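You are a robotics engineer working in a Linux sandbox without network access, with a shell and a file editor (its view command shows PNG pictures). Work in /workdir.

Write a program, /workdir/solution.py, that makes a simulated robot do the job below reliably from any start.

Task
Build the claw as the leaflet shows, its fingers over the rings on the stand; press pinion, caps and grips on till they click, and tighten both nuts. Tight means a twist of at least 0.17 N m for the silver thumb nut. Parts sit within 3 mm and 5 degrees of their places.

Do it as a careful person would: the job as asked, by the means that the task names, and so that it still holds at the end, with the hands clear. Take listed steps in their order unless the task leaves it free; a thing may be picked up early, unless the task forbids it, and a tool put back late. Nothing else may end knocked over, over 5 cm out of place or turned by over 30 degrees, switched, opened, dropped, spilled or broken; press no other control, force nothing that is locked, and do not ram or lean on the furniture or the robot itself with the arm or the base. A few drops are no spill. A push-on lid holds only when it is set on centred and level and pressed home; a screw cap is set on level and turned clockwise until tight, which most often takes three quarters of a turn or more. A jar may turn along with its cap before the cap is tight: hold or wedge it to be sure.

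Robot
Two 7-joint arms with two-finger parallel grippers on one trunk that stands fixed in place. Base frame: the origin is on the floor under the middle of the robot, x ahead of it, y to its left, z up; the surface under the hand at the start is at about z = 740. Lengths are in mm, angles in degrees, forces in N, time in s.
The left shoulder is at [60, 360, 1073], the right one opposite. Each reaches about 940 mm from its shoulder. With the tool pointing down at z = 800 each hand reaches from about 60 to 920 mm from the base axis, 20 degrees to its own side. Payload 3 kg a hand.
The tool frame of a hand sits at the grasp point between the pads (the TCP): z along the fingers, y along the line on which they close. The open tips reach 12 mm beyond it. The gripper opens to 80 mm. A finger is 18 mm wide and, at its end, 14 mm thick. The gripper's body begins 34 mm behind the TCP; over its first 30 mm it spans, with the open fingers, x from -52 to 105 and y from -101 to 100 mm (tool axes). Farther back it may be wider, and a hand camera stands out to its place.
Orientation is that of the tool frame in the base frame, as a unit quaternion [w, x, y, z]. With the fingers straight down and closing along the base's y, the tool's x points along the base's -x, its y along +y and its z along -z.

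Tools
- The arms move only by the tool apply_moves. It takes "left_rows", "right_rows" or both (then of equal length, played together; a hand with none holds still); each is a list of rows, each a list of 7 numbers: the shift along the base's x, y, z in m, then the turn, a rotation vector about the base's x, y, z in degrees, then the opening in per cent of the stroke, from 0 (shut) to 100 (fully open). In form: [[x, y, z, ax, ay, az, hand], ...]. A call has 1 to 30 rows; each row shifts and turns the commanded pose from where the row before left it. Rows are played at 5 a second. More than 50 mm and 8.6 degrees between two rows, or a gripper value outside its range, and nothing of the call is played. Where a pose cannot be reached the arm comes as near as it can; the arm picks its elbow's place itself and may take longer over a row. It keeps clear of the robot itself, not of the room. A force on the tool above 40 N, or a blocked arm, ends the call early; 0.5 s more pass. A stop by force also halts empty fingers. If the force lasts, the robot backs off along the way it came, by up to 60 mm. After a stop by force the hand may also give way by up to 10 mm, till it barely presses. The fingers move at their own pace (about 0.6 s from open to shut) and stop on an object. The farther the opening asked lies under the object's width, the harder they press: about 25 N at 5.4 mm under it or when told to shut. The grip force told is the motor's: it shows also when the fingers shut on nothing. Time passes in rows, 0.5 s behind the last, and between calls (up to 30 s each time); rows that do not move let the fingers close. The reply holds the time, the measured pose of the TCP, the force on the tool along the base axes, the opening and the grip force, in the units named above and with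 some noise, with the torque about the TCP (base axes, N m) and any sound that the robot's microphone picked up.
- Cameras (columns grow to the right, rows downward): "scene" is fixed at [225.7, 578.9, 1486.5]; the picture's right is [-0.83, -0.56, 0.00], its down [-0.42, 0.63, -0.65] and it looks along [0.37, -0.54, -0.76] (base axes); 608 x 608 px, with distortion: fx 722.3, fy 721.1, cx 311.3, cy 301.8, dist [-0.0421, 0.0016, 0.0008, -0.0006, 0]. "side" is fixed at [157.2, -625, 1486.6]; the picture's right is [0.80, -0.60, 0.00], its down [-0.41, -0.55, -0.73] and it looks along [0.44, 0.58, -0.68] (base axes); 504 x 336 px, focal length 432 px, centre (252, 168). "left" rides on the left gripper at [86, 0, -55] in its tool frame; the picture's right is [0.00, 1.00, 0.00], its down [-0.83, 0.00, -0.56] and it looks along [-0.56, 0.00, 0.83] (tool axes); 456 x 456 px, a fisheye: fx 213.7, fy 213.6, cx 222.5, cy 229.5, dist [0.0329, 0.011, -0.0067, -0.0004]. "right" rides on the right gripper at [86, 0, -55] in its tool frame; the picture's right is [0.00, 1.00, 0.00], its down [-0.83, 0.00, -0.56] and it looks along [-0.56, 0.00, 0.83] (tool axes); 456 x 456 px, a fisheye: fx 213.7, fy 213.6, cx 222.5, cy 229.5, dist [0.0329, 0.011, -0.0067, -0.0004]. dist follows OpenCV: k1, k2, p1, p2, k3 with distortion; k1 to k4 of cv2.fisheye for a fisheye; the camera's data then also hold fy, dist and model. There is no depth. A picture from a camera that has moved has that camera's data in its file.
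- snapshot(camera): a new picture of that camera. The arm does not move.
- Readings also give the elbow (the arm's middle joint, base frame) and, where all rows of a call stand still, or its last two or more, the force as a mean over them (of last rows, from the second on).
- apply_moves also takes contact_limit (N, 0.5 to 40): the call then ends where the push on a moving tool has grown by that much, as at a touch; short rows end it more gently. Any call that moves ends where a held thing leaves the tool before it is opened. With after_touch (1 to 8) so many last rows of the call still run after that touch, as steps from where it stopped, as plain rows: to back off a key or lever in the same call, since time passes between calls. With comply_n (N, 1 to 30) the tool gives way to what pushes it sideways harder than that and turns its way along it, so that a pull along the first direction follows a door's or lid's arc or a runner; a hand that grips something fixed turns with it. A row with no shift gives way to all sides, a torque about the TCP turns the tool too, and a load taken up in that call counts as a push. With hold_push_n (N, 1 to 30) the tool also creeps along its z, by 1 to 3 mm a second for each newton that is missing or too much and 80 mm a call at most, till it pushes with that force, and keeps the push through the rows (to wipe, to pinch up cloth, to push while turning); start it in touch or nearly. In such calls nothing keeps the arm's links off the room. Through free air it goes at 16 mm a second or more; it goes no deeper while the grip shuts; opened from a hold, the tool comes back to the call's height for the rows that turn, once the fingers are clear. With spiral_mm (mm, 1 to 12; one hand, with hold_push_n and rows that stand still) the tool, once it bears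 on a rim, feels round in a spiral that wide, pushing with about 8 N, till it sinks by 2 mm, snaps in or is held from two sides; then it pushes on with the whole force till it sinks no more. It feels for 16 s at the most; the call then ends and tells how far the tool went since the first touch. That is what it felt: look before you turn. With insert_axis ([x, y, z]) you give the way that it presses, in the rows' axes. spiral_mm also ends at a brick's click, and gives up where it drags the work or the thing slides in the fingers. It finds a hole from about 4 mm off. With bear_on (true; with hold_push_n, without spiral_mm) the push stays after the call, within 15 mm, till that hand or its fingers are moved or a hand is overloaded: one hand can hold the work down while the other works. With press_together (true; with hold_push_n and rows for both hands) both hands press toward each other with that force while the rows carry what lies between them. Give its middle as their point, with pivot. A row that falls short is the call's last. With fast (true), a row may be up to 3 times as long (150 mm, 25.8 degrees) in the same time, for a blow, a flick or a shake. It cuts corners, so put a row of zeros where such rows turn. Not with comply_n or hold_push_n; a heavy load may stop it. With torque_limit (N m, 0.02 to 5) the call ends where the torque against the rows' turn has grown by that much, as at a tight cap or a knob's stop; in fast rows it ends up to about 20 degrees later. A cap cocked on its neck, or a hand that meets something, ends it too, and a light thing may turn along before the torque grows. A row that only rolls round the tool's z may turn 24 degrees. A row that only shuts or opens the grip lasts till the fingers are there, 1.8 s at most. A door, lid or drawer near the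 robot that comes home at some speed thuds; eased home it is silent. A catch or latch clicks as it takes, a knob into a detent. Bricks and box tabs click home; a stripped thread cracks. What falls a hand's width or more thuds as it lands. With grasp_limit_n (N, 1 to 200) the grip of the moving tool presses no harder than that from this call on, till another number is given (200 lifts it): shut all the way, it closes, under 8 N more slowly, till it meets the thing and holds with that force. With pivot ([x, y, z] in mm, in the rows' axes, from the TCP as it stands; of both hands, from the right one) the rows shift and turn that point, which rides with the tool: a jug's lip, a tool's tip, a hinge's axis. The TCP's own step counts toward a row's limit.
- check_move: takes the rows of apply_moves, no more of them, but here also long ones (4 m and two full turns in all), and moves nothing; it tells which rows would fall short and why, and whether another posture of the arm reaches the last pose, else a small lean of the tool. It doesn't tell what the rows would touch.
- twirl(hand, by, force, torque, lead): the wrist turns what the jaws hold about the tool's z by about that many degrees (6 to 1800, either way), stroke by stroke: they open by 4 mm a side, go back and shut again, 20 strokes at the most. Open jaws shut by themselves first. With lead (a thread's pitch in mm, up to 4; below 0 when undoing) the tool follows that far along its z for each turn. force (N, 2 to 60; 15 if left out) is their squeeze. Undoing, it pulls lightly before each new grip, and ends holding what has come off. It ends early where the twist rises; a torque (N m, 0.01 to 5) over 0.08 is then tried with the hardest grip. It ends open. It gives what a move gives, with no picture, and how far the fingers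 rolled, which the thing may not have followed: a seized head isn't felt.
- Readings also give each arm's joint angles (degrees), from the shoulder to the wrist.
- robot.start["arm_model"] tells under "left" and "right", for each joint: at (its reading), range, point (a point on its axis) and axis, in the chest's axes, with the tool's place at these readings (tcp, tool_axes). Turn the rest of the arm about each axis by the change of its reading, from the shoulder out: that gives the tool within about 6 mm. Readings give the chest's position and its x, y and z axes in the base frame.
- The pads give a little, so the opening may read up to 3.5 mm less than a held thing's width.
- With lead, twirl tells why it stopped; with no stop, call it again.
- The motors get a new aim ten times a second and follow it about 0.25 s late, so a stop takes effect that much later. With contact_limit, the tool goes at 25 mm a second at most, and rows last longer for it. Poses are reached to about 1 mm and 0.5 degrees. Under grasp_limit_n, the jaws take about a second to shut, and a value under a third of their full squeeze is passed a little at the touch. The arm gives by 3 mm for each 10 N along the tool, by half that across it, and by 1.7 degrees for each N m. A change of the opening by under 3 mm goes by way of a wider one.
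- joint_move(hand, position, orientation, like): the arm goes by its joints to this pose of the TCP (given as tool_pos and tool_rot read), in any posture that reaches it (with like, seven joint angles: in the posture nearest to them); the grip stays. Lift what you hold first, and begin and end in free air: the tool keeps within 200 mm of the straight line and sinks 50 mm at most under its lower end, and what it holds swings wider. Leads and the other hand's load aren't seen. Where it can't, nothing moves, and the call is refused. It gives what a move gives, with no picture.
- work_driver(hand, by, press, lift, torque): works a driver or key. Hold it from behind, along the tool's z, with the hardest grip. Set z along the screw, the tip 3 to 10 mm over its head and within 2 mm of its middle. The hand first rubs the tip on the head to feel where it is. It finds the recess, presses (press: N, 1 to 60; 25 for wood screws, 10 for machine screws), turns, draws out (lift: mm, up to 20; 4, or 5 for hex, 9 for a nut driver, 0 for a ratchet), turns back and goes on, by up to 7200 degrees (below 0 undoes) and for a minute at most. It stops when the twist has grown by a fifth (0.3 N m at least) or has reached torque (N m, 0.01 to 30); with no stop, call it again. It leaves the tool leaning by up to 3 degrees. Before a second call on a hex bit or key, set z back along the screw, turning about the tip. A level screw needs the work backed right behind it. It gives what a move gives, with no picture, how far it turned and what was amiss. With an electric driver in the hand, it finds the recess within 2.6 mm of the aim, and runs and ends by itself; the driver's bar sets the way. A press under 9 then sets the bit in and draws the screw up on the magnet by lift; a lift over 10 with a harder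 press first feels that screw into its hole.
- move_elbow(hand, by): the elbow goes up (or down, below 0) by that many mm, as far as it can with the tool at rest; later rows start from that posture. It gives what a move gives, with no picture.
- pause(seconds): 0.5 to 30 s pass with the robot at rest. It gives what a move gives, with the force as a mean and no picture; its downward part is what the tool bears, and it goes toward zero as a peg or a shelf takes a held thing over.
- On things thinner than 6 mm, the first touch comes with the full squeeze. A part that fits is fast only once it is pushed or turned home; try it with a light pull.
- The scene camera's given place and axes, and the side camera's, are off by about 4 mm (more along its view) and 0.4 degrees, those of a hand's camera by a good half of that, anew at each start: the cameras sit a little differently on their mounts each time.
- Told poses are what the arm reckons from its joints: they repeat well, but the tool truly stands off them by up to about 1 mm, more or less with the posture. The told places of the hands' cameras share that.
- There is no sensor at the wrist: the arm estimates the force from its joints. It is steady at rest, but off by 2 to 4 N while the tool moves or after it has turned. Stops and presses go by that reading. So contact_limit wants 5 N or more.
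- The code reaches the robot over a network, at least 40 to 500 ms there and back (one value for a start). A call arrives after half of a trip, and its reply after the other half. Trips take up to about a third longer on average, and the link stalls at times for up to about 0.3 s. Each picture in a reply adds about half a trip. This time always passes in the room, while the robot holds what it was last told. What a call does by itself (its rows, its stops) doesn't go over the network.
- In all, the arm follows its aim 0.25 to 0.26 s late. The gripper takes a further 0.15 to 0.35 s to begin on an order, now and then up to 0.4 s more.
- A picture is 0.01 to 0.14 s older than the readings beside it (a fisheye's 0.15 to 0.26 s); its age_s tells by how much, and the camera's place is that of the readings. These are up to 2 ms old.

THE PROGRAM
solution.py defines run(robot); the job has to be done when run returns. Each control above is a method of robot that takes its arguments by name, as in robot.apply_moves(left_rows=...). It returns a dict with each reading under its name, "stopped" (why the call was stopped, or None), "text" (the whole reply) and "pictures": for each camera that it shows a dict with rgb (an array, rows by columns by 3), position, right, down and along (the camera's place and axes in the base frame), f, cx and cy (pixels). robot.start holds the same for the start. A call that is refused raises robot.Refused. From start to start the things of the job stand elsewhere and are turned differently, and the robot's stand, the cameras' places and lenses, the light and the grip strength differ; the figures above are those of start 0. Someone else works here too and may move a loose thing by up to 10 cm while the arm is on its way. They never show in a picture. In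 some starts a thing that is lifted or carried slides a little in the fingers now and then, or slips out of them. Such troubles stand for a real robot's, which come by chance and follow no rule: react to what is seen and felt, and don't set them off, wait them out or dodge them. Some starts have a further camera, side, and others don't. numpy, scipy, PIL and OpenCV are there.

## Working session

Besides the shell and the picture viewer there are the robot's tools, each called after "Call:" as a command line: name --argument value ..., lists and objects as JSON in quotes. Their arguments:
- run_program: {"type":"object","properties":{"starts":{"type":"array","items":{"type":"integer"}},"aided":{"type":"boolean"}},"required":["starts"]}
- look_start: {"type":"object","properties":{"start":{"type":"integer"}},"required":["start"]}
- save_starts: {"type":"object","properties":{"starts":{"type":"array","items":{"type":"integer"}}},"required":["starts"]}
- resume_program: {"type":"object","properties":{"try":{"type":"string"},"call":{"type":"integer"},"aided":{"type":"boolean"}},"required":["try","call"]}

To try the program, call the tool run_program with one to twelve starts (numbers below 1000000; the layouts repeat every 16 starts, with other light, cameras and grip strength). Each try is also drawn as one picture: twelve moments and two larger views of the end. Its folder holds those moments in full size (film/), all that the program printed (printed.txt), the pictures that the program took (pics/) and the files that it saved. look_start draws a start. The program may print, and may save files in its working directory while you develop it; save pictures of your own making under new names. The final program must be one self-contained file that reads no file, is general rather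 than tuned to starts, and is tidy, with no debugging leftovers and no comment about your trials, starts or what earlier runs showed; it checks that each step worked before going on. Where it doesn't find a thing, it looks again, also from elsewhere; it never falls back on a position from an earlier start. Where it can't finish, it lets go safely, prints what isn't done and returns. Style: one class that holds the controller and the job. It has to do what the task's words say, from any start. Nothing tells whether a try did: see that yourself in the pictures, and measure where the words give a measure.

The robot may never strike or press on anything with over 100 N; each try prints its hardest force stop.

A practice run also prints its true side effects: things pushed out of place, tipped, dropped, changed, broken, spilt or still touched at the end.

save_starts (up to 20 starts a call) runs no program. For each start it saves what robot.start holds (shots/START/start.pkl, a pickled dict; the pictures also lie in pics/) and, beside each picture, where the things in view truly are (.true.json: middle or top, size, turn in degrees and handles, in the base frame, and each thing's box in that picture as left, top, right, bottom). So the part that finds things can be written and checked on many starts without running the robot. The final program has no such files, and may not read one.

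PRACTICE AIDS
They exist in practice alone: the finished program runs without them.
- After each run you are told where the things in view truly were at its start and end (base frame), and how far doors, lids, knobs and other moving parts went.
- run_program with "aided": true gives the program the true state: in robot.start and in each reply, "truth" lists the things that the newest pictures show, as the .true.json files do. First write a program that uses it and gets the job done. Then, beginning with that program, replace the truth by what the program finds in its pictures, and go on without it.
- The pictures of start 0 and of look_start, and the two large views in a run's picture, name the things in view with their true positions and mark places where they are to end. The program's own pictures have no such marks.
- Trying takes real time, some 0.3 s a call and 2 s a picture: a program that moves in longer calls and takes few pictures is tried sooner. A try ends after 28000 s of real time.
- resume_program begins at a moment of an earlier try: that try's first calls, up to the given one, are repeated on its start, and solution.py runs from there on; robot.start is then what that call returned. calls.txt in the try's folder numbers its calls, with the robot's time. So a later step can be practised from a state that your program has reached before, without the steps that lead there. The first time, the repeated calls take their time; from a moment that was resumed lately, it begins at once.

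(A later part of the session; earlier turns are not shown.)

View /workdir/v/a.png

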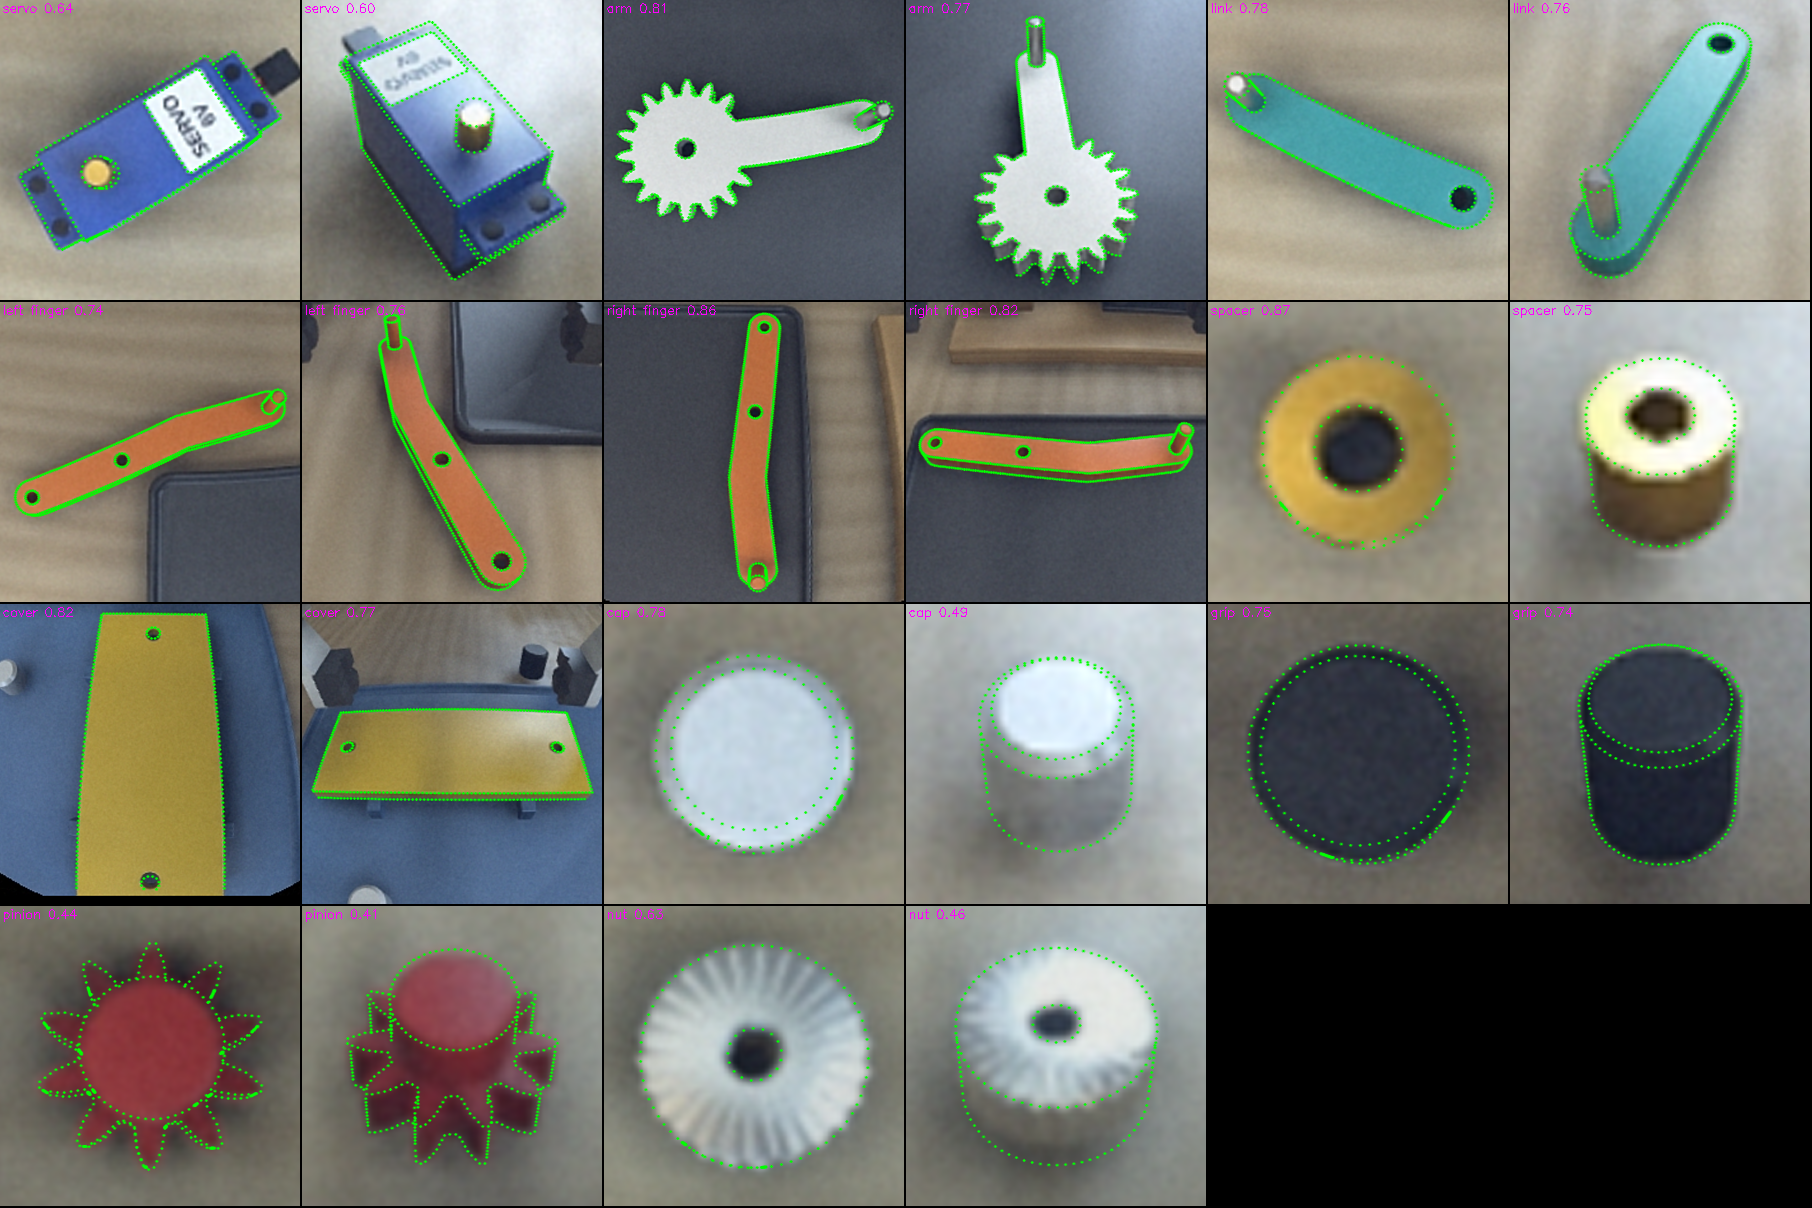

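```bash
cd /workdir && ls -la . src dev runs | head -150
```

```text
.:
total 44
drwxr-xr-x  9 agent agent 4096 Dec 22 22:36 .
drwxr-xr-x 22 root  root  4096 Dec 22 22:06 ..
drwxr-xr-x  2 agent agent 4096 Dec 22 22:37 dev
drwxr-xr-x  2 agent agent 4096 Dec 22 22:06 pics
drwxr-xr-x 19 agent agent 4096 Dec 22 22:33 runs
drwxr-xr-x 18 agent agent 4096 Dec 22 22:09 shots
-rw-r--r--  1 agent agent 2631 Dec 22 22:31 solution.py
drwxr-xr-x  2 agent agent 4096 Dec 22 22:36 src
drwxr-xr-x  3 agent agent 4096 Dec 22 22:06 start0
drwxr-xr-x  2 agent agent 4096 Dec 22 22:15 v

dev:
total 55884
drwxr-xr-x 2 agent agent     4096 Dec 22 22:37 .
drwxr-xr-x 9 agent agent     4096 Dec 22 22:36 ..
-rw-r--r-- 1 agent agent 30310751 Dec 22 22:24 ba.pkl
-rw-r--r-- 1 agent agent     4006 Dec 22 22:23 ba.py
-rw-r--r-- 1 agent agent     1188 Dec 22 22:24 ba2.py
-rw-r--r-- 1 agent agent     3417 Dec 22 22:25 ba3.py
-rw-r--r-- 1 agent agent      397 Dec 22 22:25 ba4.py
-rw-r--r-- 1 agent agent     2021 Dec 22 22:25 ba5.py
-rw-r--r-- 1 agent agent      782 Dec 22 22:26 ba6.py
-rw-r--r-- 1 agent agent     2142 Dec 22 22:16 base.py
-rw-r--r-- 1 agent agent     3772 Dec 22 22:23 cam.py
-rw-r--r-- 1 agent agent     2169 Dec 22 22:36 lib.py
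-rw-r--r-- 1 agent agent      797 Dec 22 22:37 mm.pkl
-rw-r--r-- 1 agent agent 26857284 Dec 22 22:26 standcams.pkl
-rw-r--r-- 1 agent agent     1655 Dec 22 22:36 t1.py

runs:
total 76
drwxr-xr-x 19 agent agent 4096 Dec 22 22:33 .
drwxr-xr-x  9 agent agent 4096 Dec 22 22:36 ..
drwxr-xr-x  4 agent agent 4096 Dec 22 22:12 002_start1
drwxr-xr-x  4 agent agent 4096 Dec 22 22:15 003_start1
drwxr-xr-x  4 agent agent 4096 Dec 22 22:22 004_start12
drwxr-xr-x  4 agent agent 4096 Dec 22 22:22 004_start5
drwxr-xr-x  4 agent agent 4096 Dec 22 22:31 005_start5
drwxr-xr-x  4 agent agent 4096 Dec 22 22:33 006_start0
drwxr-xr-x  4 agent agent 4096 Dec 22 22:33 006_start1
drwxr-xr-x  4 agent agent 4096 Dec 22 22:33 006_start10
drwxr-xr-x  4 agent agent 4096 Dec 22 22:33 006_start11
drwxr-xr-x  4 agent agent 4096 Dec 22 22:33 006_start2
drwxr-xr-x  4 agent agent 4096 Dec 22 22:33 006_start3
drwxr-xr-x  4 agent agent 4096 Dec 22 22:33 006_start4
drwxr-xr-x  4 agent agent 4096 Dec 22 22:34 006_start5
drwxr-xr-x  4 agent agent 4096 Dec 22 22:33 006_start6
drwxr-xr-x  4 agent agent 4096 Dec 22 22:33 006_start7
drwxr-xr-x  4 agent agent 4096 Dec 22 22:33 006_start8
drwxr-xr-x  4 agent agent 4096 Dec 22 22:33 006_start9

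src:
total 32
drwxr-xr-x 2 agent agent 4096 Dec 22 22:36 .
drwxr-xr-x 9 agent agent 4096 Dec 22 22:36 ..
-rw-r--r-- 1 agent agent 7110 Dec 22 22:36 a_geometry.py
-rw-r--r-- 1 agent agent 3138 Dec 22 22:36 b_kit.py
-rw-r--r-- 1 agent agent 9914 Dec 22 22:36 c_vision.py
```

```bash
cd /workdir && cat src/a_geometry.py src/b_kit.py
```

```text
"""Builds the claw kit on its stand in the order of the leaflet.

Every thing is a small solid model whose edges are fitted to the hand cameras' pictures.
Lengths are in mm and angles in degrees; a pose is a 4 x 4 matrix.
"""
from types import SimpleNamespace

import cv2
import numpy as np
from scipy import ndimage
from scipy.spatial.transform import Rotation


# ---------------------------------------------------------------- poses

def pose(x=0.0, y=0.0, z=0.0, yaw=0.0, pitch=0.0, roll=0.0):
    matrix = np.eye(4)
    matrix[:3, :3] = Rotation.from_euler('ZYX', [yaw, pitch, roll], degrees=True).as_matrix()
    matrix[:3, 3] = x, y, z
    return matrix


def twist(vector):
    """The pose of a shift and a rotation vector."""
    matrix = np.eye(4)
    matrix[:3, :3] = cv2.Rodrigues(np.radians(np.asarray(vector[3:], float)))[0]
    matrix[:3, 3] = vector[:3]
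    return matrix


def untwist(matrix):
    return np.r_[matrix[:3, 3], Rotation.from_matrix(matrix[:3, :3]).as_rotvec(degrees=True)]


def inverse(matrix):
    return np.linalg.inv(matrix)


def apply(matrix, points):
    return np.asarray(points, float) @ matrix[:3, :3].T + matrix[:3, 3]


def heading(matrix):
    return np.degrees(np.arctan2(matrix[1, 0], matrix[0, 0]))


def lean(matrix):
    return np.degrees(np.arccos(np.clip(matrix[2, 2], -1, 1)))


def wrap(angle, period=360.0):
    return (angle + period / 2) % period - period / 2


def unit(vectors):
    return vectors / (np.linalg.norm(vectors, axis=-1, keepdims=True) + 1e-12)


def polar(radius, angle):
    angle = np.radians(angle)
    return np.stack([radius * np.cos(angle), radius * np.sin(angle)], -1)


# ---------------------------------------------------------------- solid models

def arc(x, y, radius, start=0, stop=360):
    count = int(abs(stop - start) / 7.5) + 1
    return polar(radius, np.linspace(start, stop, count, endpoint=stop - start != 360)) + (x, y)


def box(x0, x1, y0, y1, radius=0.0):
    if not radius:
        return np.array([(x1, y1), (x0, y1), (x0, y0), (x1, y0)], float)
    corners = box(x0 + radius, x1 - radius, y0 + radius, y1 - radius)
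    return np.vstack([arc(x, y, radius, 90 * i, 90 * i + 90) for i, (x, y) in enumerate(corners)])


def teeth(radius, angles):
    """The outline of gear teeth of module 2 on this pitch radius."""
    flank = [(-2.5, -1.6), (0, -1.25), (2, -0.4), (2, 0.4), (0, 1.25), (-2.5, 1.6)]
    return np.array([polar(radius + out, angle + np.degrees(side / (radius + out)))
                     for angle in angles for out, side in flank])


def along(line, step, closed=True):
    """Evenly spread points of a polyline, and its direction at each."""
    line = np.vstack([line, line[:1]]) if closed else np.asarray(line, float)
    sides = np.diff(line, axis=0)
    ends = np.r_[0, np.cumsum(np.linalg.norm(sides, axis=1))]
    count = max(int(ends[-1] / step), 12)
    at = (np.arange(count) + 0.5) * ends[-1] / count
    side = np.searchsorted(ends, at) - 1
    return line[side] + unit(sides)[side] * (at - ends[side])[:, None], unit(sides)[side]


def level(points, z):
    return np.c_[points, np.full(len(points), float(z))]


def prism(outline, low, high, top=1.0, foot=1.0, side=1.0):
    """An upright prism; top, foot and side say how far its edges are trusted in a picture."""
    return SimpleNamespace(outline=outline, low=low, high=high, top=top, foot=foot, side=side)


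def mark(line, z, facing=1, ink=0, closed=True):
    """A line on a level face: the rim of a hole or a label, or a light (1) or dark (-1) stroke."""
    return SimpleNamespace(line=line, z=z, facing=facing, ink=ink, closed=closed)


def solid(prisms, marks=(), step=1.0, cell=0.25):
    """Samples the edges of a model and rasters its footprints."""
    rows = []
    for body in prisms:
        body.points, direction = along(body.outline, step)
        body.normals = direction[:, ::-1] * (1, -1)
        for z, facing, weight in ((body.high, 1, body.top), (body.low, -1, body.foot)):
            if weight:
                rest = np.tile([facing, body.high - body.low, weight, 0], (len(direction), 1))
                rows.append(np.c_[level(body.points, z), level(direction, 0), level(body.normals, 0), rest])
        body.corner = body.outline.min(0) - 3
        cells = (body.outline - body.corner) / cell
        inside = np.zeros(tuple((cells.max(0) + 3 / cell).astype(int)), np.uint8)
        cv2.fillPoly(inside, [np.round(cells[:, ::-1] * 16).astype(np.int32)], 1, shift=4)
        body.depth = (ndimage.distance_transform_edt(inside) - ndimage.distance_transform_edt(1 - inside)) * cell
    for item in marks:
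        points, direction = along(item.line, step, item.closed)
        rest = np.tile([0, 0, 0, item.facing, 0, 3 if item.ink else 1, item.ink], (len(points), 1))
        rows.append(np.c_[level(points, item.z), level(direction, 0), rest])
    rows = np.vstack(rows)
    return SimpleNamespace(prisms=prisms, cell=cell, step=step, points=rows[:, :3], tangents=rows[:, 3:6],
                           normals=rows[:, 6:9], facing=rows[:, 9], wall=rows[:, 10], weight=rows[:, 11],
                           ink=rows[:, 12])


def covered(shape, points, eye, margin):
    """Which points the shape, grown by the margin, hides from the eye (all in the shape's frame)."""
    rays = eye - points
    rise = np.where(np.abs(rays[:, 2]) < 1e-6, 1e-6, rays[:, 2])
    hidden = np.zeros(len(points), bool)
    for body in shape.prisms:
        ends = np.clip((np.array([[body.low - margin], [body.high + margin]]) - points[:, 2]) / rise, 0, 1)
        some = np.flatnonzero((ends[0] != ends[1]) & ~hidden)
        share = np.linspace(ends[0, some], ends[1, some], 14)
        cells = (points[some, :2] + share[..., None] * rays[some, :2] - body.corner) / shape.cell
        cells = np.clip(cells + 0.5, 0, np.array(body.depth.shape) - 1).astype(int)
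        hidden[some] = (body.depth[cells[..., 0], cells[..., 1]] > -margin).any(0)
    return hidden


def edges_seen(shape, eye):
    """Points, directions, weights and inks of the edges that show from the eye (in the shape's frame)."""
    rays = eye - shape.points
    face = rays[:, 2] * shape.facing > 0
    slant = (unit(rays) * shape.normals).sum(1)
    wall = shape.wall * slant / np.linalg.norm(rays, axis=1)
    weight = shape.weight * (face | (slant > 0)) * np.where(face & (slant > 0), 0.5, 1)
    weight = weight * np.where((wall > 0.004) & (wall < 0.014), 0.3, 1)
    rows = [np.c_[shape.points, shape.tangents, weight, shape.ink][weight > 0]]
    for body in shape.prisms:
        if body.side:
            front = ((eye[:2] - body.points) * body.normals).sum(1) > 0
            heights = np.arange(body.low + 1, body.high - 0.9, shape.step)
            for index in np.flatnonzero(front != np.roll(front, 1)):
                x, y = (body.points[index] + body.points[index - 1]) / 2
                rows.append(np.array([[x, y, z, 0, 0, 1, body.side, 0] for z in heights]))
    rows = np.vstack(rows)
    rows = rows[~covered(shape, rows[:, :3], eye, -2 * shape.cell)]
    return rows[:, :3], rows[:, 3:6], rows[:, 6], rows[:, 7]


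# ---------------------------------------------------------------- the kit

def holes(places, top, radius=2.75):
    return [mark(arc(x, y, radius), z, facing) for x, y in places for z, facing in ((top, 1), (0, -1))]


def capped(radius, height):
    return solid([prism(arc(0, 0, radius), 0, height - 1.1, top=0.6),
                  prism(arc(0, 0, radius - 1.1), height - 1.1, height, top=0.6, foot=0, side=0)],
                 [mark(arc(0, 0, 2.8), 0, -1)], step=0.7)


def finger(side):
    knee, tip = np.array([64.0, -12.1]), np.array([99.0, -26.9])
    corner = polar(7.04, 73.2)
    outline = np.vstack([arc(0, 0, 7, 79.3, 259.3), knee - corner, arc(*tip, 7, -112.9, 67.1), knee + corner])
    return solid([prism((outline * (1, side))[::side], 0, 8),
                  prism(arc(tip[0], tip[1] * side, 3), 8, 22.5, top=0.3, foot=0.3)],
                 holes([(0, 0), (38, -7.2 * side)], 8))


def stand():
    deck = np.vstack([arc(80, 48, 10, 0, 90), [(-4, 58)], arc(-40, 40, 6, 108, 180), arc(-42, -3, 4, 180, 270),
                      [(-6.5, -7)], arc(-0.5, -52, 6, 180, 270), arc(80, -48, 10, 270, 360)])
    pivots = [(x, y * side, side) for x, y in ((0, 18.2), (38, 11)) for side in (1, -1)]
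    prisms = [prism(deck, -4, -0.3, side=0), prism(box(-76, 166, -76, 76), -47, -35.3, side=0),
              prism(box(127, 153, -46, 46), -35, 7.7, side=0),
              prism(box(-57.6, -11.6, -45.4, -19.4), -32, -16.5, 0, 0, 0)]
    prisms += [prism(arc(x, y, 2.5), 0, 9.4, 0, 0, 0) for x, y, _ in pivots]
    prisms += [prism(arc(x, 0, 2.5), 0, 22, 0, 0, 0) for x in (-36, 56)]
    marks = [mark(polar(np.array([9, 56]), 35 * side) + (x, y), 0, ink=1, closed=False) for x, y, side in pivots]
    marks += [mark(arc(139.75, y, 9.95), 8.05, ink=-1) for y in (19.96, -19.96)]
    return solid(prisms, marks, step=3, cell=0.5)


PIN = prism(arc(50, 0, 2.5), 8, 23.5, top=0.2, foot=0.2, side=0.5)
SHAPES = {
    'servo': solid([prism(box(-20, 20, -10, 10), 0, 29), prism(box(-27, 27, -9, 9), 19, 21, foot=0.3, side=0),
                    prism(arc(10, 0, 3), 29, 36, 0.5, 0.5, 0.5), prism(box(-38, -29, -4, 4), 19, 22, 0, 0, 0)],
                   [mark(box(-17, -4, -8.5, 8.5), 29)]),
    'arm': solid([prism(np.vstack([[(14.07, 6.5)], teeth(18, range(45, 326, 20)), [(14.07, -6.5)],
                                   arc(50, 0, 6.5, -90, 90)]), 0, 8, foot=0.5, side=0), PIN], holes([(0, 0)], 8)),
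    'pinion': solid([prism(teeth(10, range(0, 360, 36)), 0, 8, side=0.3), prism(arc(0, 0, 7), 8, 16, foot=0)],
                    [mark(arc(0, 0, 3), 0, -1)], step=0.7),
    'link': solid([prism(np.vstack([arc(0, 0, 6.5, 90, 270), arc(50, 0, 6.5, -90, 90)]), 0, 8), PIN],
                  holes([(0, 0)], 8)),
    'spacer': solid([prism(arc(0, 0, 6), 0, 10)], holes([(0, 0)], 10), step=0.7),
    'cover': solid([prism(box(-56, 56, -23, 23), 0, 5, side=0)], holes([(-46, 0), (46, 0)], 5), step=1.5),
    'nut': solid([prism(arc(0, 0, 11.7), 0, 12.5)], holes([(0, 0)], 12.5)),
    'left finger': finger(1),
    'right finger': finger(-1),
    'cap': capped(6.5, 12),
    'grip': capped(8.5, 19),
    'stand': stand(),
}
```

```bash
cd /workdir && cat src/c_vision.py dev/lib.py dev/t1.py dev/base.py
```

```text
# ---------------------------------------------------------------- pictures

def project(lens, points):
    """Pixels of points given in the axes of a hand's fisheye camera."""
    aside = np.hypot(points[..., 0], points[..., 1]) + 1e-9
    angle = np.arctan2(aside, points[..., 2])
    scale = angle * np.polyval(np.r_[lens['dist'][::-1], 1], np.minimum(angle * angle, 2.5)) / aside
    return points[..., :2] * scale[..., None] * (lens['f'], lens['fy']) + (lens['cx'], lens['cy'])


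def pixels(view, points):
    return project(view.lens, apply(inverse(view.camera), points))


def sample(image, places, mode=cv2.INTER_LINEAR):
    return cv2.remap(image, places.astype(np.float32), None, mode, borderMode=cv2.BORDER_REPLICATE)


def in_sight(view, points):
    """Which points lie in the picture and are not behind the hand itself."""
    places = pixels(view, points)
    size = np.array(view.rgb.shape[1::-1])
    good = ((places > 5) & (places < size - 6)).all(-1)
    good &= np.linalg.norm(places - (view.lens['cx'], view.lens['cy']), axis=-1) < 1.1 * view.lens['f']
    eye = apply(inverse(view.tool), view.camera[:3, 3])
    rays = apply(inverse(view.tool), points) - eye + 1e-9
    half = view.width / 2
    blocks = [((-30, -105, -120), (21, 105, -31))]
    for side in (1, -1):
        blocks += [((-9.6, side * (half - 0.3), -5), (9.6, side * (half + 15), 11.8)),
                   ((-11.5, side * (half + 7), -14), (11.5, side * (half + 23), -3.5)),
                   ((-11.5, side * (half + 12), -35), (11.5, side * (half + 28), -13))]
    for corners in blocks:
        first, second = ((np.array(corner) - eye) / rays for corner in corners)
        enter, leave = np.minimum(first, second).max(-1), np.maximum(first, second).min(-1)
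        good &= (enter > leave) | (enter > 1) | (leave < 0)
    return good


def outline(view, shape, place, others=()):
    """The edges of a shape at this place that the view shows; others are (shape, place) that may hide them."""
    eye = view.camera[:3, 3]
    points, tangents, weight, ink = edges_seen(shape, apply(inverse(place), eye))
    world = apply(place, points)
    good = in_sight(view, world)
    for other, there in others:
        good &= ~covered(other, apply(inverse(there), world), apply(inverse(there), eye), 1.0)
    at = pixels(view, world[good])
    ahead = unit(pixels(view, apply(place, points[good] + 0.1 * tangents[good])) - at)
    return SimpleNamespace(view=view, points=points[good], at=at, across=ahead[:, ::-1] * (1, -1),
                           weight=weight[good], ink=ink[good])


def grain(image, floor):
    """Edge direction at each pixel as a doubled angle, of length near 1 wherever the edge is distinct."""
    image = cv2.GaussianBlur(np.log(image + 20), (0, 0), 0.7)
    gx, gy = (cv2.Scharr(image, cv2.CV_32F, *order, scale=1 / 32) for order in ((1, 0), (0, 1)))
    xx, yy, xy = (gx * gx).mean(2), (gy * gy).mean(2), (gx * gy).mean(2)
    power = xx + yy + 1e-12
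    return np.dstack([xx - yy, 2 * xy]) / (power + floor * np.sqrt(power))[..., None]


def doubled(normals):
    return np.stack([normals[:, 0] ** 2 - normals[:, 1] ** 2, 2 * normals[:, 0] * normals[:, 1]], -1)


def agreement(views, shape, place, shifts=np.zeros((1, 3)), others=()):
    """How well the pictures' edges follow the shape's, from 0 to 1, for each of these shifts of its place."""
    total, weight = np.zeros(len(shifts)), 5.0
    for view in views:
        seen = outline(view, shape, place, others)
        if len(seen.at):
            world = apply(place, seen.points)
            slopes = np.stack([pixels(view, world + axis) - seen.at for axis in np.eye(3)])
            field = sample(view.grain, seen.at + np.tensordot(shifts, slopes, 1))
            total += np.tensordot(field, doubled(seen.across) * seen.weight[:, None], 2)
            weight += seen.weight.sum()
    return total / weight


def search(views, shape, places, shifts, others=()):
    """The best shift of each of these places as (agreement, place), the best first."""
    found = []
    for place in places:
        scores = agreement(views, shape, place, shifts, others)
        found.append((scores.max(), pose(*shifts[scores.argmax()]) @ place))
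    return sorted(found, key=lambda item: -item[0])


def lattice(reach, step, first=(1, 0, 0), second=(0, 1, 0)):
    ticks = np.arange(-int(reach / step), int(reach / step) + 1) * step
    return (ticks[:, None, None] * np.array(first) + ticks[:, None] * np.array(second)).reshape(-1, 3)


def snap_to_edges(seen, reach):
    """Moves each outline point across its edge to the nearest clear step or stroke in the picture."""
    steps = np.arange(-reach - 4, reach + 4.01, 0.25)
    profile = sample(seen.view.rgb, seen.at[:, None] + seen.across[:, None] * steps[:, None], cv2.INTER_CUBIC)
    slope = 4 * np.sqrt((ndimage.gaussian_filter1d(profile, 2, axis=1, order=1) ** 2).mean(2))
    bend = -20 * ndimage.gaussian_filter1d(profile.mean(2), 4.5, axis=1, order=2, mode='nearest', truncate=6)
    answer = np.where(seen.ink[:, None] == 0, slope, bend * seen.ink[:, None])[:, 15:-15]
    steps, middle = steps[16:-16], answer[:, 1:-1]
    peaks = (middle > answer[:, :-2]) & (middle >= answer[:, 2:]) & (middle > 0)
    best = (peaks * middle * np.exp(-0.8 * (steps / reach) ** 2)).argmax(1)
    rows = np.arange(len(best))
    before, peak, after = (answer[rows, best + i] for i in range(3))
    offset = steps[best] + np.clip(0.125 * (before - after) / (before - 2 * peak + after - 1e-9), -0.25, 0.25)
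    seen.at = seen.at + seen.across * offset[:, None]
    parallel = (sample(seen.view.grain, seen.at[None])[0] * doubled(seen.across)).sum(1)
    parallel = np.where(seen.ink == 0, np.clip(parallel * 1.5, 0, 1), 1)
    seen.trust = peaks[rows, best] * parallel * peak ** 2 / (peak ** 2 + 16)


def refine(views, shape, place, slack, prior=None, others=(), reaches=(3, 2, 1.5, 1.25)):
    """Fits a shape to the pictures' edges, straying from the prior by about the slack (in its own six axes).

    Returns the place and the share of the outline that lies on an edge.
    """
    prior = place if prior is None else prior
    state = untwist(inverse(prior) @ place)
    stiffness = 1 / np.maximum(slack, 1e-3) ** 2
    share = 0.0
    for reach in reaches:
        found = [outline(view, shape, prior @ twist(state), others) for view in views]
        found = [seen for seen in found if len(seen.at)]
        if not found:
            break
        for seen in found:
            snap_to_edges(seen, reach)

        def misses(trial):
            return np.concatenate([((pixels(seen.view, apply(prior @ twist(trial), seen.points)) - seen.at)
                                    * seen.across).sum(1) for seen in found])

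        weight = np.concatenate([seen.weight for seen in found])
        trust = weight * np.concatenate([seen.trust for seen in found])
        miss = misses(state)
        slopes = np.stack([(misses(state + 0.01 * axis) - miss) / 0.01 for axis in np.eye(6)], 1)
        for _ in range(5):
            pull = slopes.T * trust / (1 + (miss / (0.3 * reach)) ** 2) / 0.5 ** 2
            step = -np.linalg.solve(pull @ slopes + np.diag(stiffness), pull @ miss + stiffness * state)
            state, miss = state + step, miss + slopes @ step
        share = (trust * np.exp(-(miss / 0.8) ** 2)).sum() / (weight.sum() + 3)
    return prior @ twist(state), share


def pad_edges(width):
    """Points on the edges of the dark jaw pads (tool axes), and a step off the pad from each."""
    points, outward = [], []
    for side in (1, -1):
        for start, end, off in (((9, 9, -2.5), (9, 9, 8.5), (0, 1, 0)), ((6, 8, -4.5), (-7, 8, -4.5), (0, 1, 0)),
                                ((9, 1, 10.6), (9, 7.5, 10.6), (0, 0, 1)),
                                ((-8.3, 1.5, -4.5), (-8.3, 6.5, -4.5), (-1, 0, 0))):
            points.append((np.linspace(start, end, 12) + (0, width / 2, 0)) * (1, side, 1))
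            outward.append(np.tile(np.multiply(off, (1, side, 1)), (12, 1)))
    return np.array(points), np.array(outward)


def fit_mount(views, mount):
    """Shifts the camera's mount, and turns it about the tool's z, till the pads lie as in the pictures."""
    image = cv2.GaussianBlur(np.mean([view.rgb.mean(2) for view in views], 0), (0, 0), 0.6)
    points, outward = pad_edges(np.mean([view.width for view in views]))

    def moved(state):
        return pose(yaw=state[3]) @ mount @ pose(*state[:3])

    def places(state, where=points):
        return project(views[0].lens, apply(inverse(moved(state)), where))

    state = np.zeros(4)
    across = unit(np.gradient(places(state), axis=1))[..., ::-1] * (1, -1)
    across *= np.sign((across * (places(state, points + outward) - places(state))).sum(-1, keepdims=True))
    across = across.reshape(-1, 2)
    shifts = np.mgrid[-7:7.1:0.5, -7:7.1:0.5, -12:12.1:1].reshape(3, -1).T
    at = project(views[0].lens, apply(inverse(mount), points.reshape(-1, 3)) - shifts[:, None])
    contrast = np.log((sample(image, at + 1.2 * across) + 10) / (sample(image, at - 1.2 * across) + 10))
    state[:3] = shifts[np.minimum(contrast, 0.6).sum(1).argmax()]
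    steps = np.arange(-1.5, 1.51, 0.125)
    for _ in range(4):
        at = places(state).reshape(-1, 2)
        line = at[:, None] + across[:, None] * steps[:, None]
        rise = np.subtract(*(sample(image, line + half * across[:, None], cv2.INTER_CUBIC) for half in (0.5, -0.5)))
        top = np.maximum(rise - 0.75 * rise.max(1, keepdims=True), 0)
        offset = top @ steps / (top.sum(1) + 1e-6)
        weight = np.clip(rise.max(1) / 10, 0, 1) / np.sqrt(1 + (offset / 0.5) ** 2)
        slopes = np.stack([((places(state + 0.01 * axis).reshape(-1, 2) - at) * across).sum(1) / 0.01
                           for axis in np.eye(4)], 1)
        state += np.linalg.lstsq(slopes * weight[:, None], offset * weight, rcond=None)[0]
    return moved(state)


import glob,pickle,json,sys,time,os
sys.path.insert(0,'/workdir/dev')
for _f in sorted(glob.glob('/workdir/src/*.py')): exec(compile(open(_f).read(),_f,'exec'))
from cam import grid,out,getlog
np.set_printoptions(suppress=True,linewidth=220,precision=2)
_t=np.radians(34.25)
NOM=np.eye(4); NOM[:3,:3]=np.array([[0,1,0],[-np.cos(_t),0,-np.sin(_t)],[-np.sin(_t),0,np.cos(_t)]]).T; NOM[:3,3]=86,0,-55
def mkview(l,mount=NOM):
    h=l['cam']; rd=l['read']; T=np.eye(4); T[:3,:3]=Rotation.from_quat(rd[h+'_tool_rot'],scalar_first=True).as_matrix(); T[:3,3]=rd[h+'_tool_pos']
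    rgb=l['pic']['rgb'].astype(np.float32)
    return SimpleNamespace(rgb=rgb,lens=l['pic'],tool=T,camera=T@mount,width=rd[h+'_gripper_width'],hand=h,grain=grain(rgb,0.02),tag=l['tag'])
def show(view,items,size=300,pad=8,text='',others=(),gain=1.0,draw=True):
    """items: list of (shape,place); crop round the first"""
    S=[outline(view,s,p,others) for s,p in items]
    at=pixels(view,apply(items[0][1],items[0][0].points)); at=np.clip(at,0,456); lo,hi=at.min(0),at.max(0); c=(lo+hi)/2; w=max(hi-lo)+2*pad; k=size/w
    M=np.array([[-k,0,size/2+k*c[0]],[0,-k,size/2+k*c[1]]]); im=np.clip(cv2.warpAffine(view.rgb,M,(size,size),flags=cv2.INTER_CUBIC)*gain,0,255).astype(np.uint8)
    if draw:
      for s in S:
        for p in s.at@M[:,:2].T+M[:,2]: cv2.circle(im,tuple(np.round(p*16).astype(int)),12,(0,255,0),-1,cv2.LINE_AA,4)
    cv2.putText(im,text,(2,12),0,0.42,(255,0,255)); return im
TK={'blue servo':'servo','geared arm':'arm','straight link':'link','left claw finger':'left finger','right claw finger':'right finger','short brass spacer':'spacer','claw cover':'cover','red pinion':'pinion','push-on cap':'cap','rubber grip':'grip','silver thumb nut':'nut','claw body':'stand'}
TC={'servo':(-5.5,0),'arm':(18.3,0),'link':(25,0),'left finger':(49.5,-13.45),'right finger':(49.5,13.45),'stand':(45,0)}
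def truepose(t):
    k=TK[t['name']]; c=TC.get(k,(0,0)); return k,pose(*t['centre'][:2],t['foot_top_z'][0]+(47 if k=='stand' else 0),t['yaw']+90)@pose(-c[0],-c[1])
def truth(st): return [truepose(t) for t in json.load(open(f'/workdir/shots/{st%16}/pics/000_scene.true.json'))['things']]
from lib import *
MM={}
for st in (5,12):
    L=getlog(4,st)
    for h in ('left','right'):
        V=[mkview(l) for l in L if l['cam']==h and l['tag']=='stand']
        t=time.time(); M=fit_mount(V[:6],NOM); print(st,h,untwist(inverse(NOM)@M),untwist(inverse(NOM)@fit_mount(V[6:],NOM)),round(time.time()-t,2))
        S0=truth(st)[0][1]; ups=[]
        for it in range(2):
          R=[]
          for v in V:
            v.camera=v.tool@M
            P=search([v],SHAPES['stand'],[S0],lattice(4,0.5))[0][1]
            P,q=refine([v],SHAPES['stand'],P,np.array([3,3,3,1,1,3.])); R.append(np.r_[untwist(P),q])
            if it==0: ups.append(np.cross(v.tool[:3,:3].T@P[:3,2],v.tool[2,:3]))
          if it==0: M=fit_mount(V,twist(np.r_[0,0,0,np.degrees(np.median(ups,0))])@M); print('  ',untwist(inverse(NOM)@M))
        print('  ',np.mean(R,0),np.std(R,0))
        MM[st,h]=M
pickle.dump(MM,open('mm.pkl','wb'))
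ims=[]
for st in (5,12):
    L=getlog(4,st)
    for n in TK:
        V=[mkview(l,MM[st,l['cam']]) for l in L if l['tag']==n]
        if not V: continue
        k,P=truepose(min([t for t in L[0]['read']['truth'] if t['name']==n],key=lambda t:t['centre'][0]))
        t=time.time(); s,Q=search(V,SHAPES[k],[P@pose(yaw=a) for a in (range(0,36,4) if k=='pinion' else [0])],lattice(3,0.5))[0]
        Q,q=refine(V,SHAPES[k],Q,np.array([3,3,2,0,0,3.])); print(st,k,untwist(inverse(P)@Q),round(s,2),round(q,2),round(time.time()-t,2))
        if (st==5)!=(k in('nut','pinion')):
          for v in V[:3:2]:
            Q2,q=refine([v],SHAPES[k],Q,np.array([3,3,0,0,0,3.])); ims.append(show(v,[(SHAPES[k],Q2)],text=f'{k} {q:.2f}'))
out(grid(ims,6))
import numpy as np, pickle, os, sys
from scipy.spatial.transform import Rotation as Ro
np.set_printoptions(suppress=True,linewidth=200,precision=2)
DOWN=np.diag([-1.,1,-1])
def rot(ax,deg): return Ro.from_euler(ax,deg,degrees=True).as_matrix()
def down(yaw=0,pitch=0): return rot('z',yaw)@rot('y',-pitch)@DOWN
class B:
    verbose=True
    def __init__(s,robot):
        s.r=robot; s.last=dict(robot.start); s.cmd={}; s.g={}; s.n=0; s.log=[]
        for h in ('left','right'):
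            s.cmd[h]=s.pose(h); s.g[h]=min(100,s.last[h+'_gripper_width']/0.8)
    def pose(s,h):
        q=s.last[h+'_tool_rot']
        return np.array(s.last[h+'_tool_pos'],float),Ro.from_quat(q[1:]+q[:1]).as_matrix()
    def rows(s,h,p,R=None,g=None,step=45,turn=8):
        p0,R0=s.cmd[h]
        if R is None: R=R0
        if p is None: p=p0
        if g is not None: s.g[h]=g/0.8
        d=np.array(p,float)-p0; w=Ro.from_matrix(R@R0.T).as_rotvec(degrees=True)
        n=int(max(1,np.ceil(np.linalg.norm(d)/step),np.ceil(np.linalg.norm(w)/turn)))
        s.cmd[h]=(np.array(p,float),R)
        return [[*map(float,d/n/1000),*map(float,w/n),float(s.g[h])]]*n
    def go(s,h,p,R=None,g=None,step=45,turn=8,wait=0,**kw):
        rows=s.rows(h,p,R,g,step,turn); rows=rows+[[0,0,0,0,0,0,float(s.g[h])]]*wait
        for i in range(0,len(rows),30):
            r=s.r.apply_moves(**{h+'_rows':rows[i:i+30]},**kw); s.last.update(r)
            if r['stopped']: print('STOP',r['stopped']); s.cmd[h]=s.pose(h); break
        pp,RR=s.pose(h)
        if s.verbose: print(h,'t',r['time'],'at',pp,'err',pp-s.cmd[h][0],Ro.from_matrix(RR@s.cmd[h][1].T).as_rotvec(degrees=True),'F',r[h+'_wrist_force'],'w',r[h+'_gripper_width'],r[h+'_gripper_force'],'q',r[h+'_joint angles'])
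        if np.linalg.norm(pp-s.cmd[h][0])>4: s.cmd[h]=(pp,s.cmd[h][1]); print('SHORT')
        return r
    def snap(s,c,tag=''):
        r=s.r.snapshot(camera=c); s.last.update(r)
        s.log.append(dict(tag=tag,cam=c,pic=r['pictures'][c],read={k:v for k,v in s.last.items() if k not in('pictures','arm_model')}))
        return r
    def save(s):
        pickle.dump(s.log,open('log.pkl','wb'))
```

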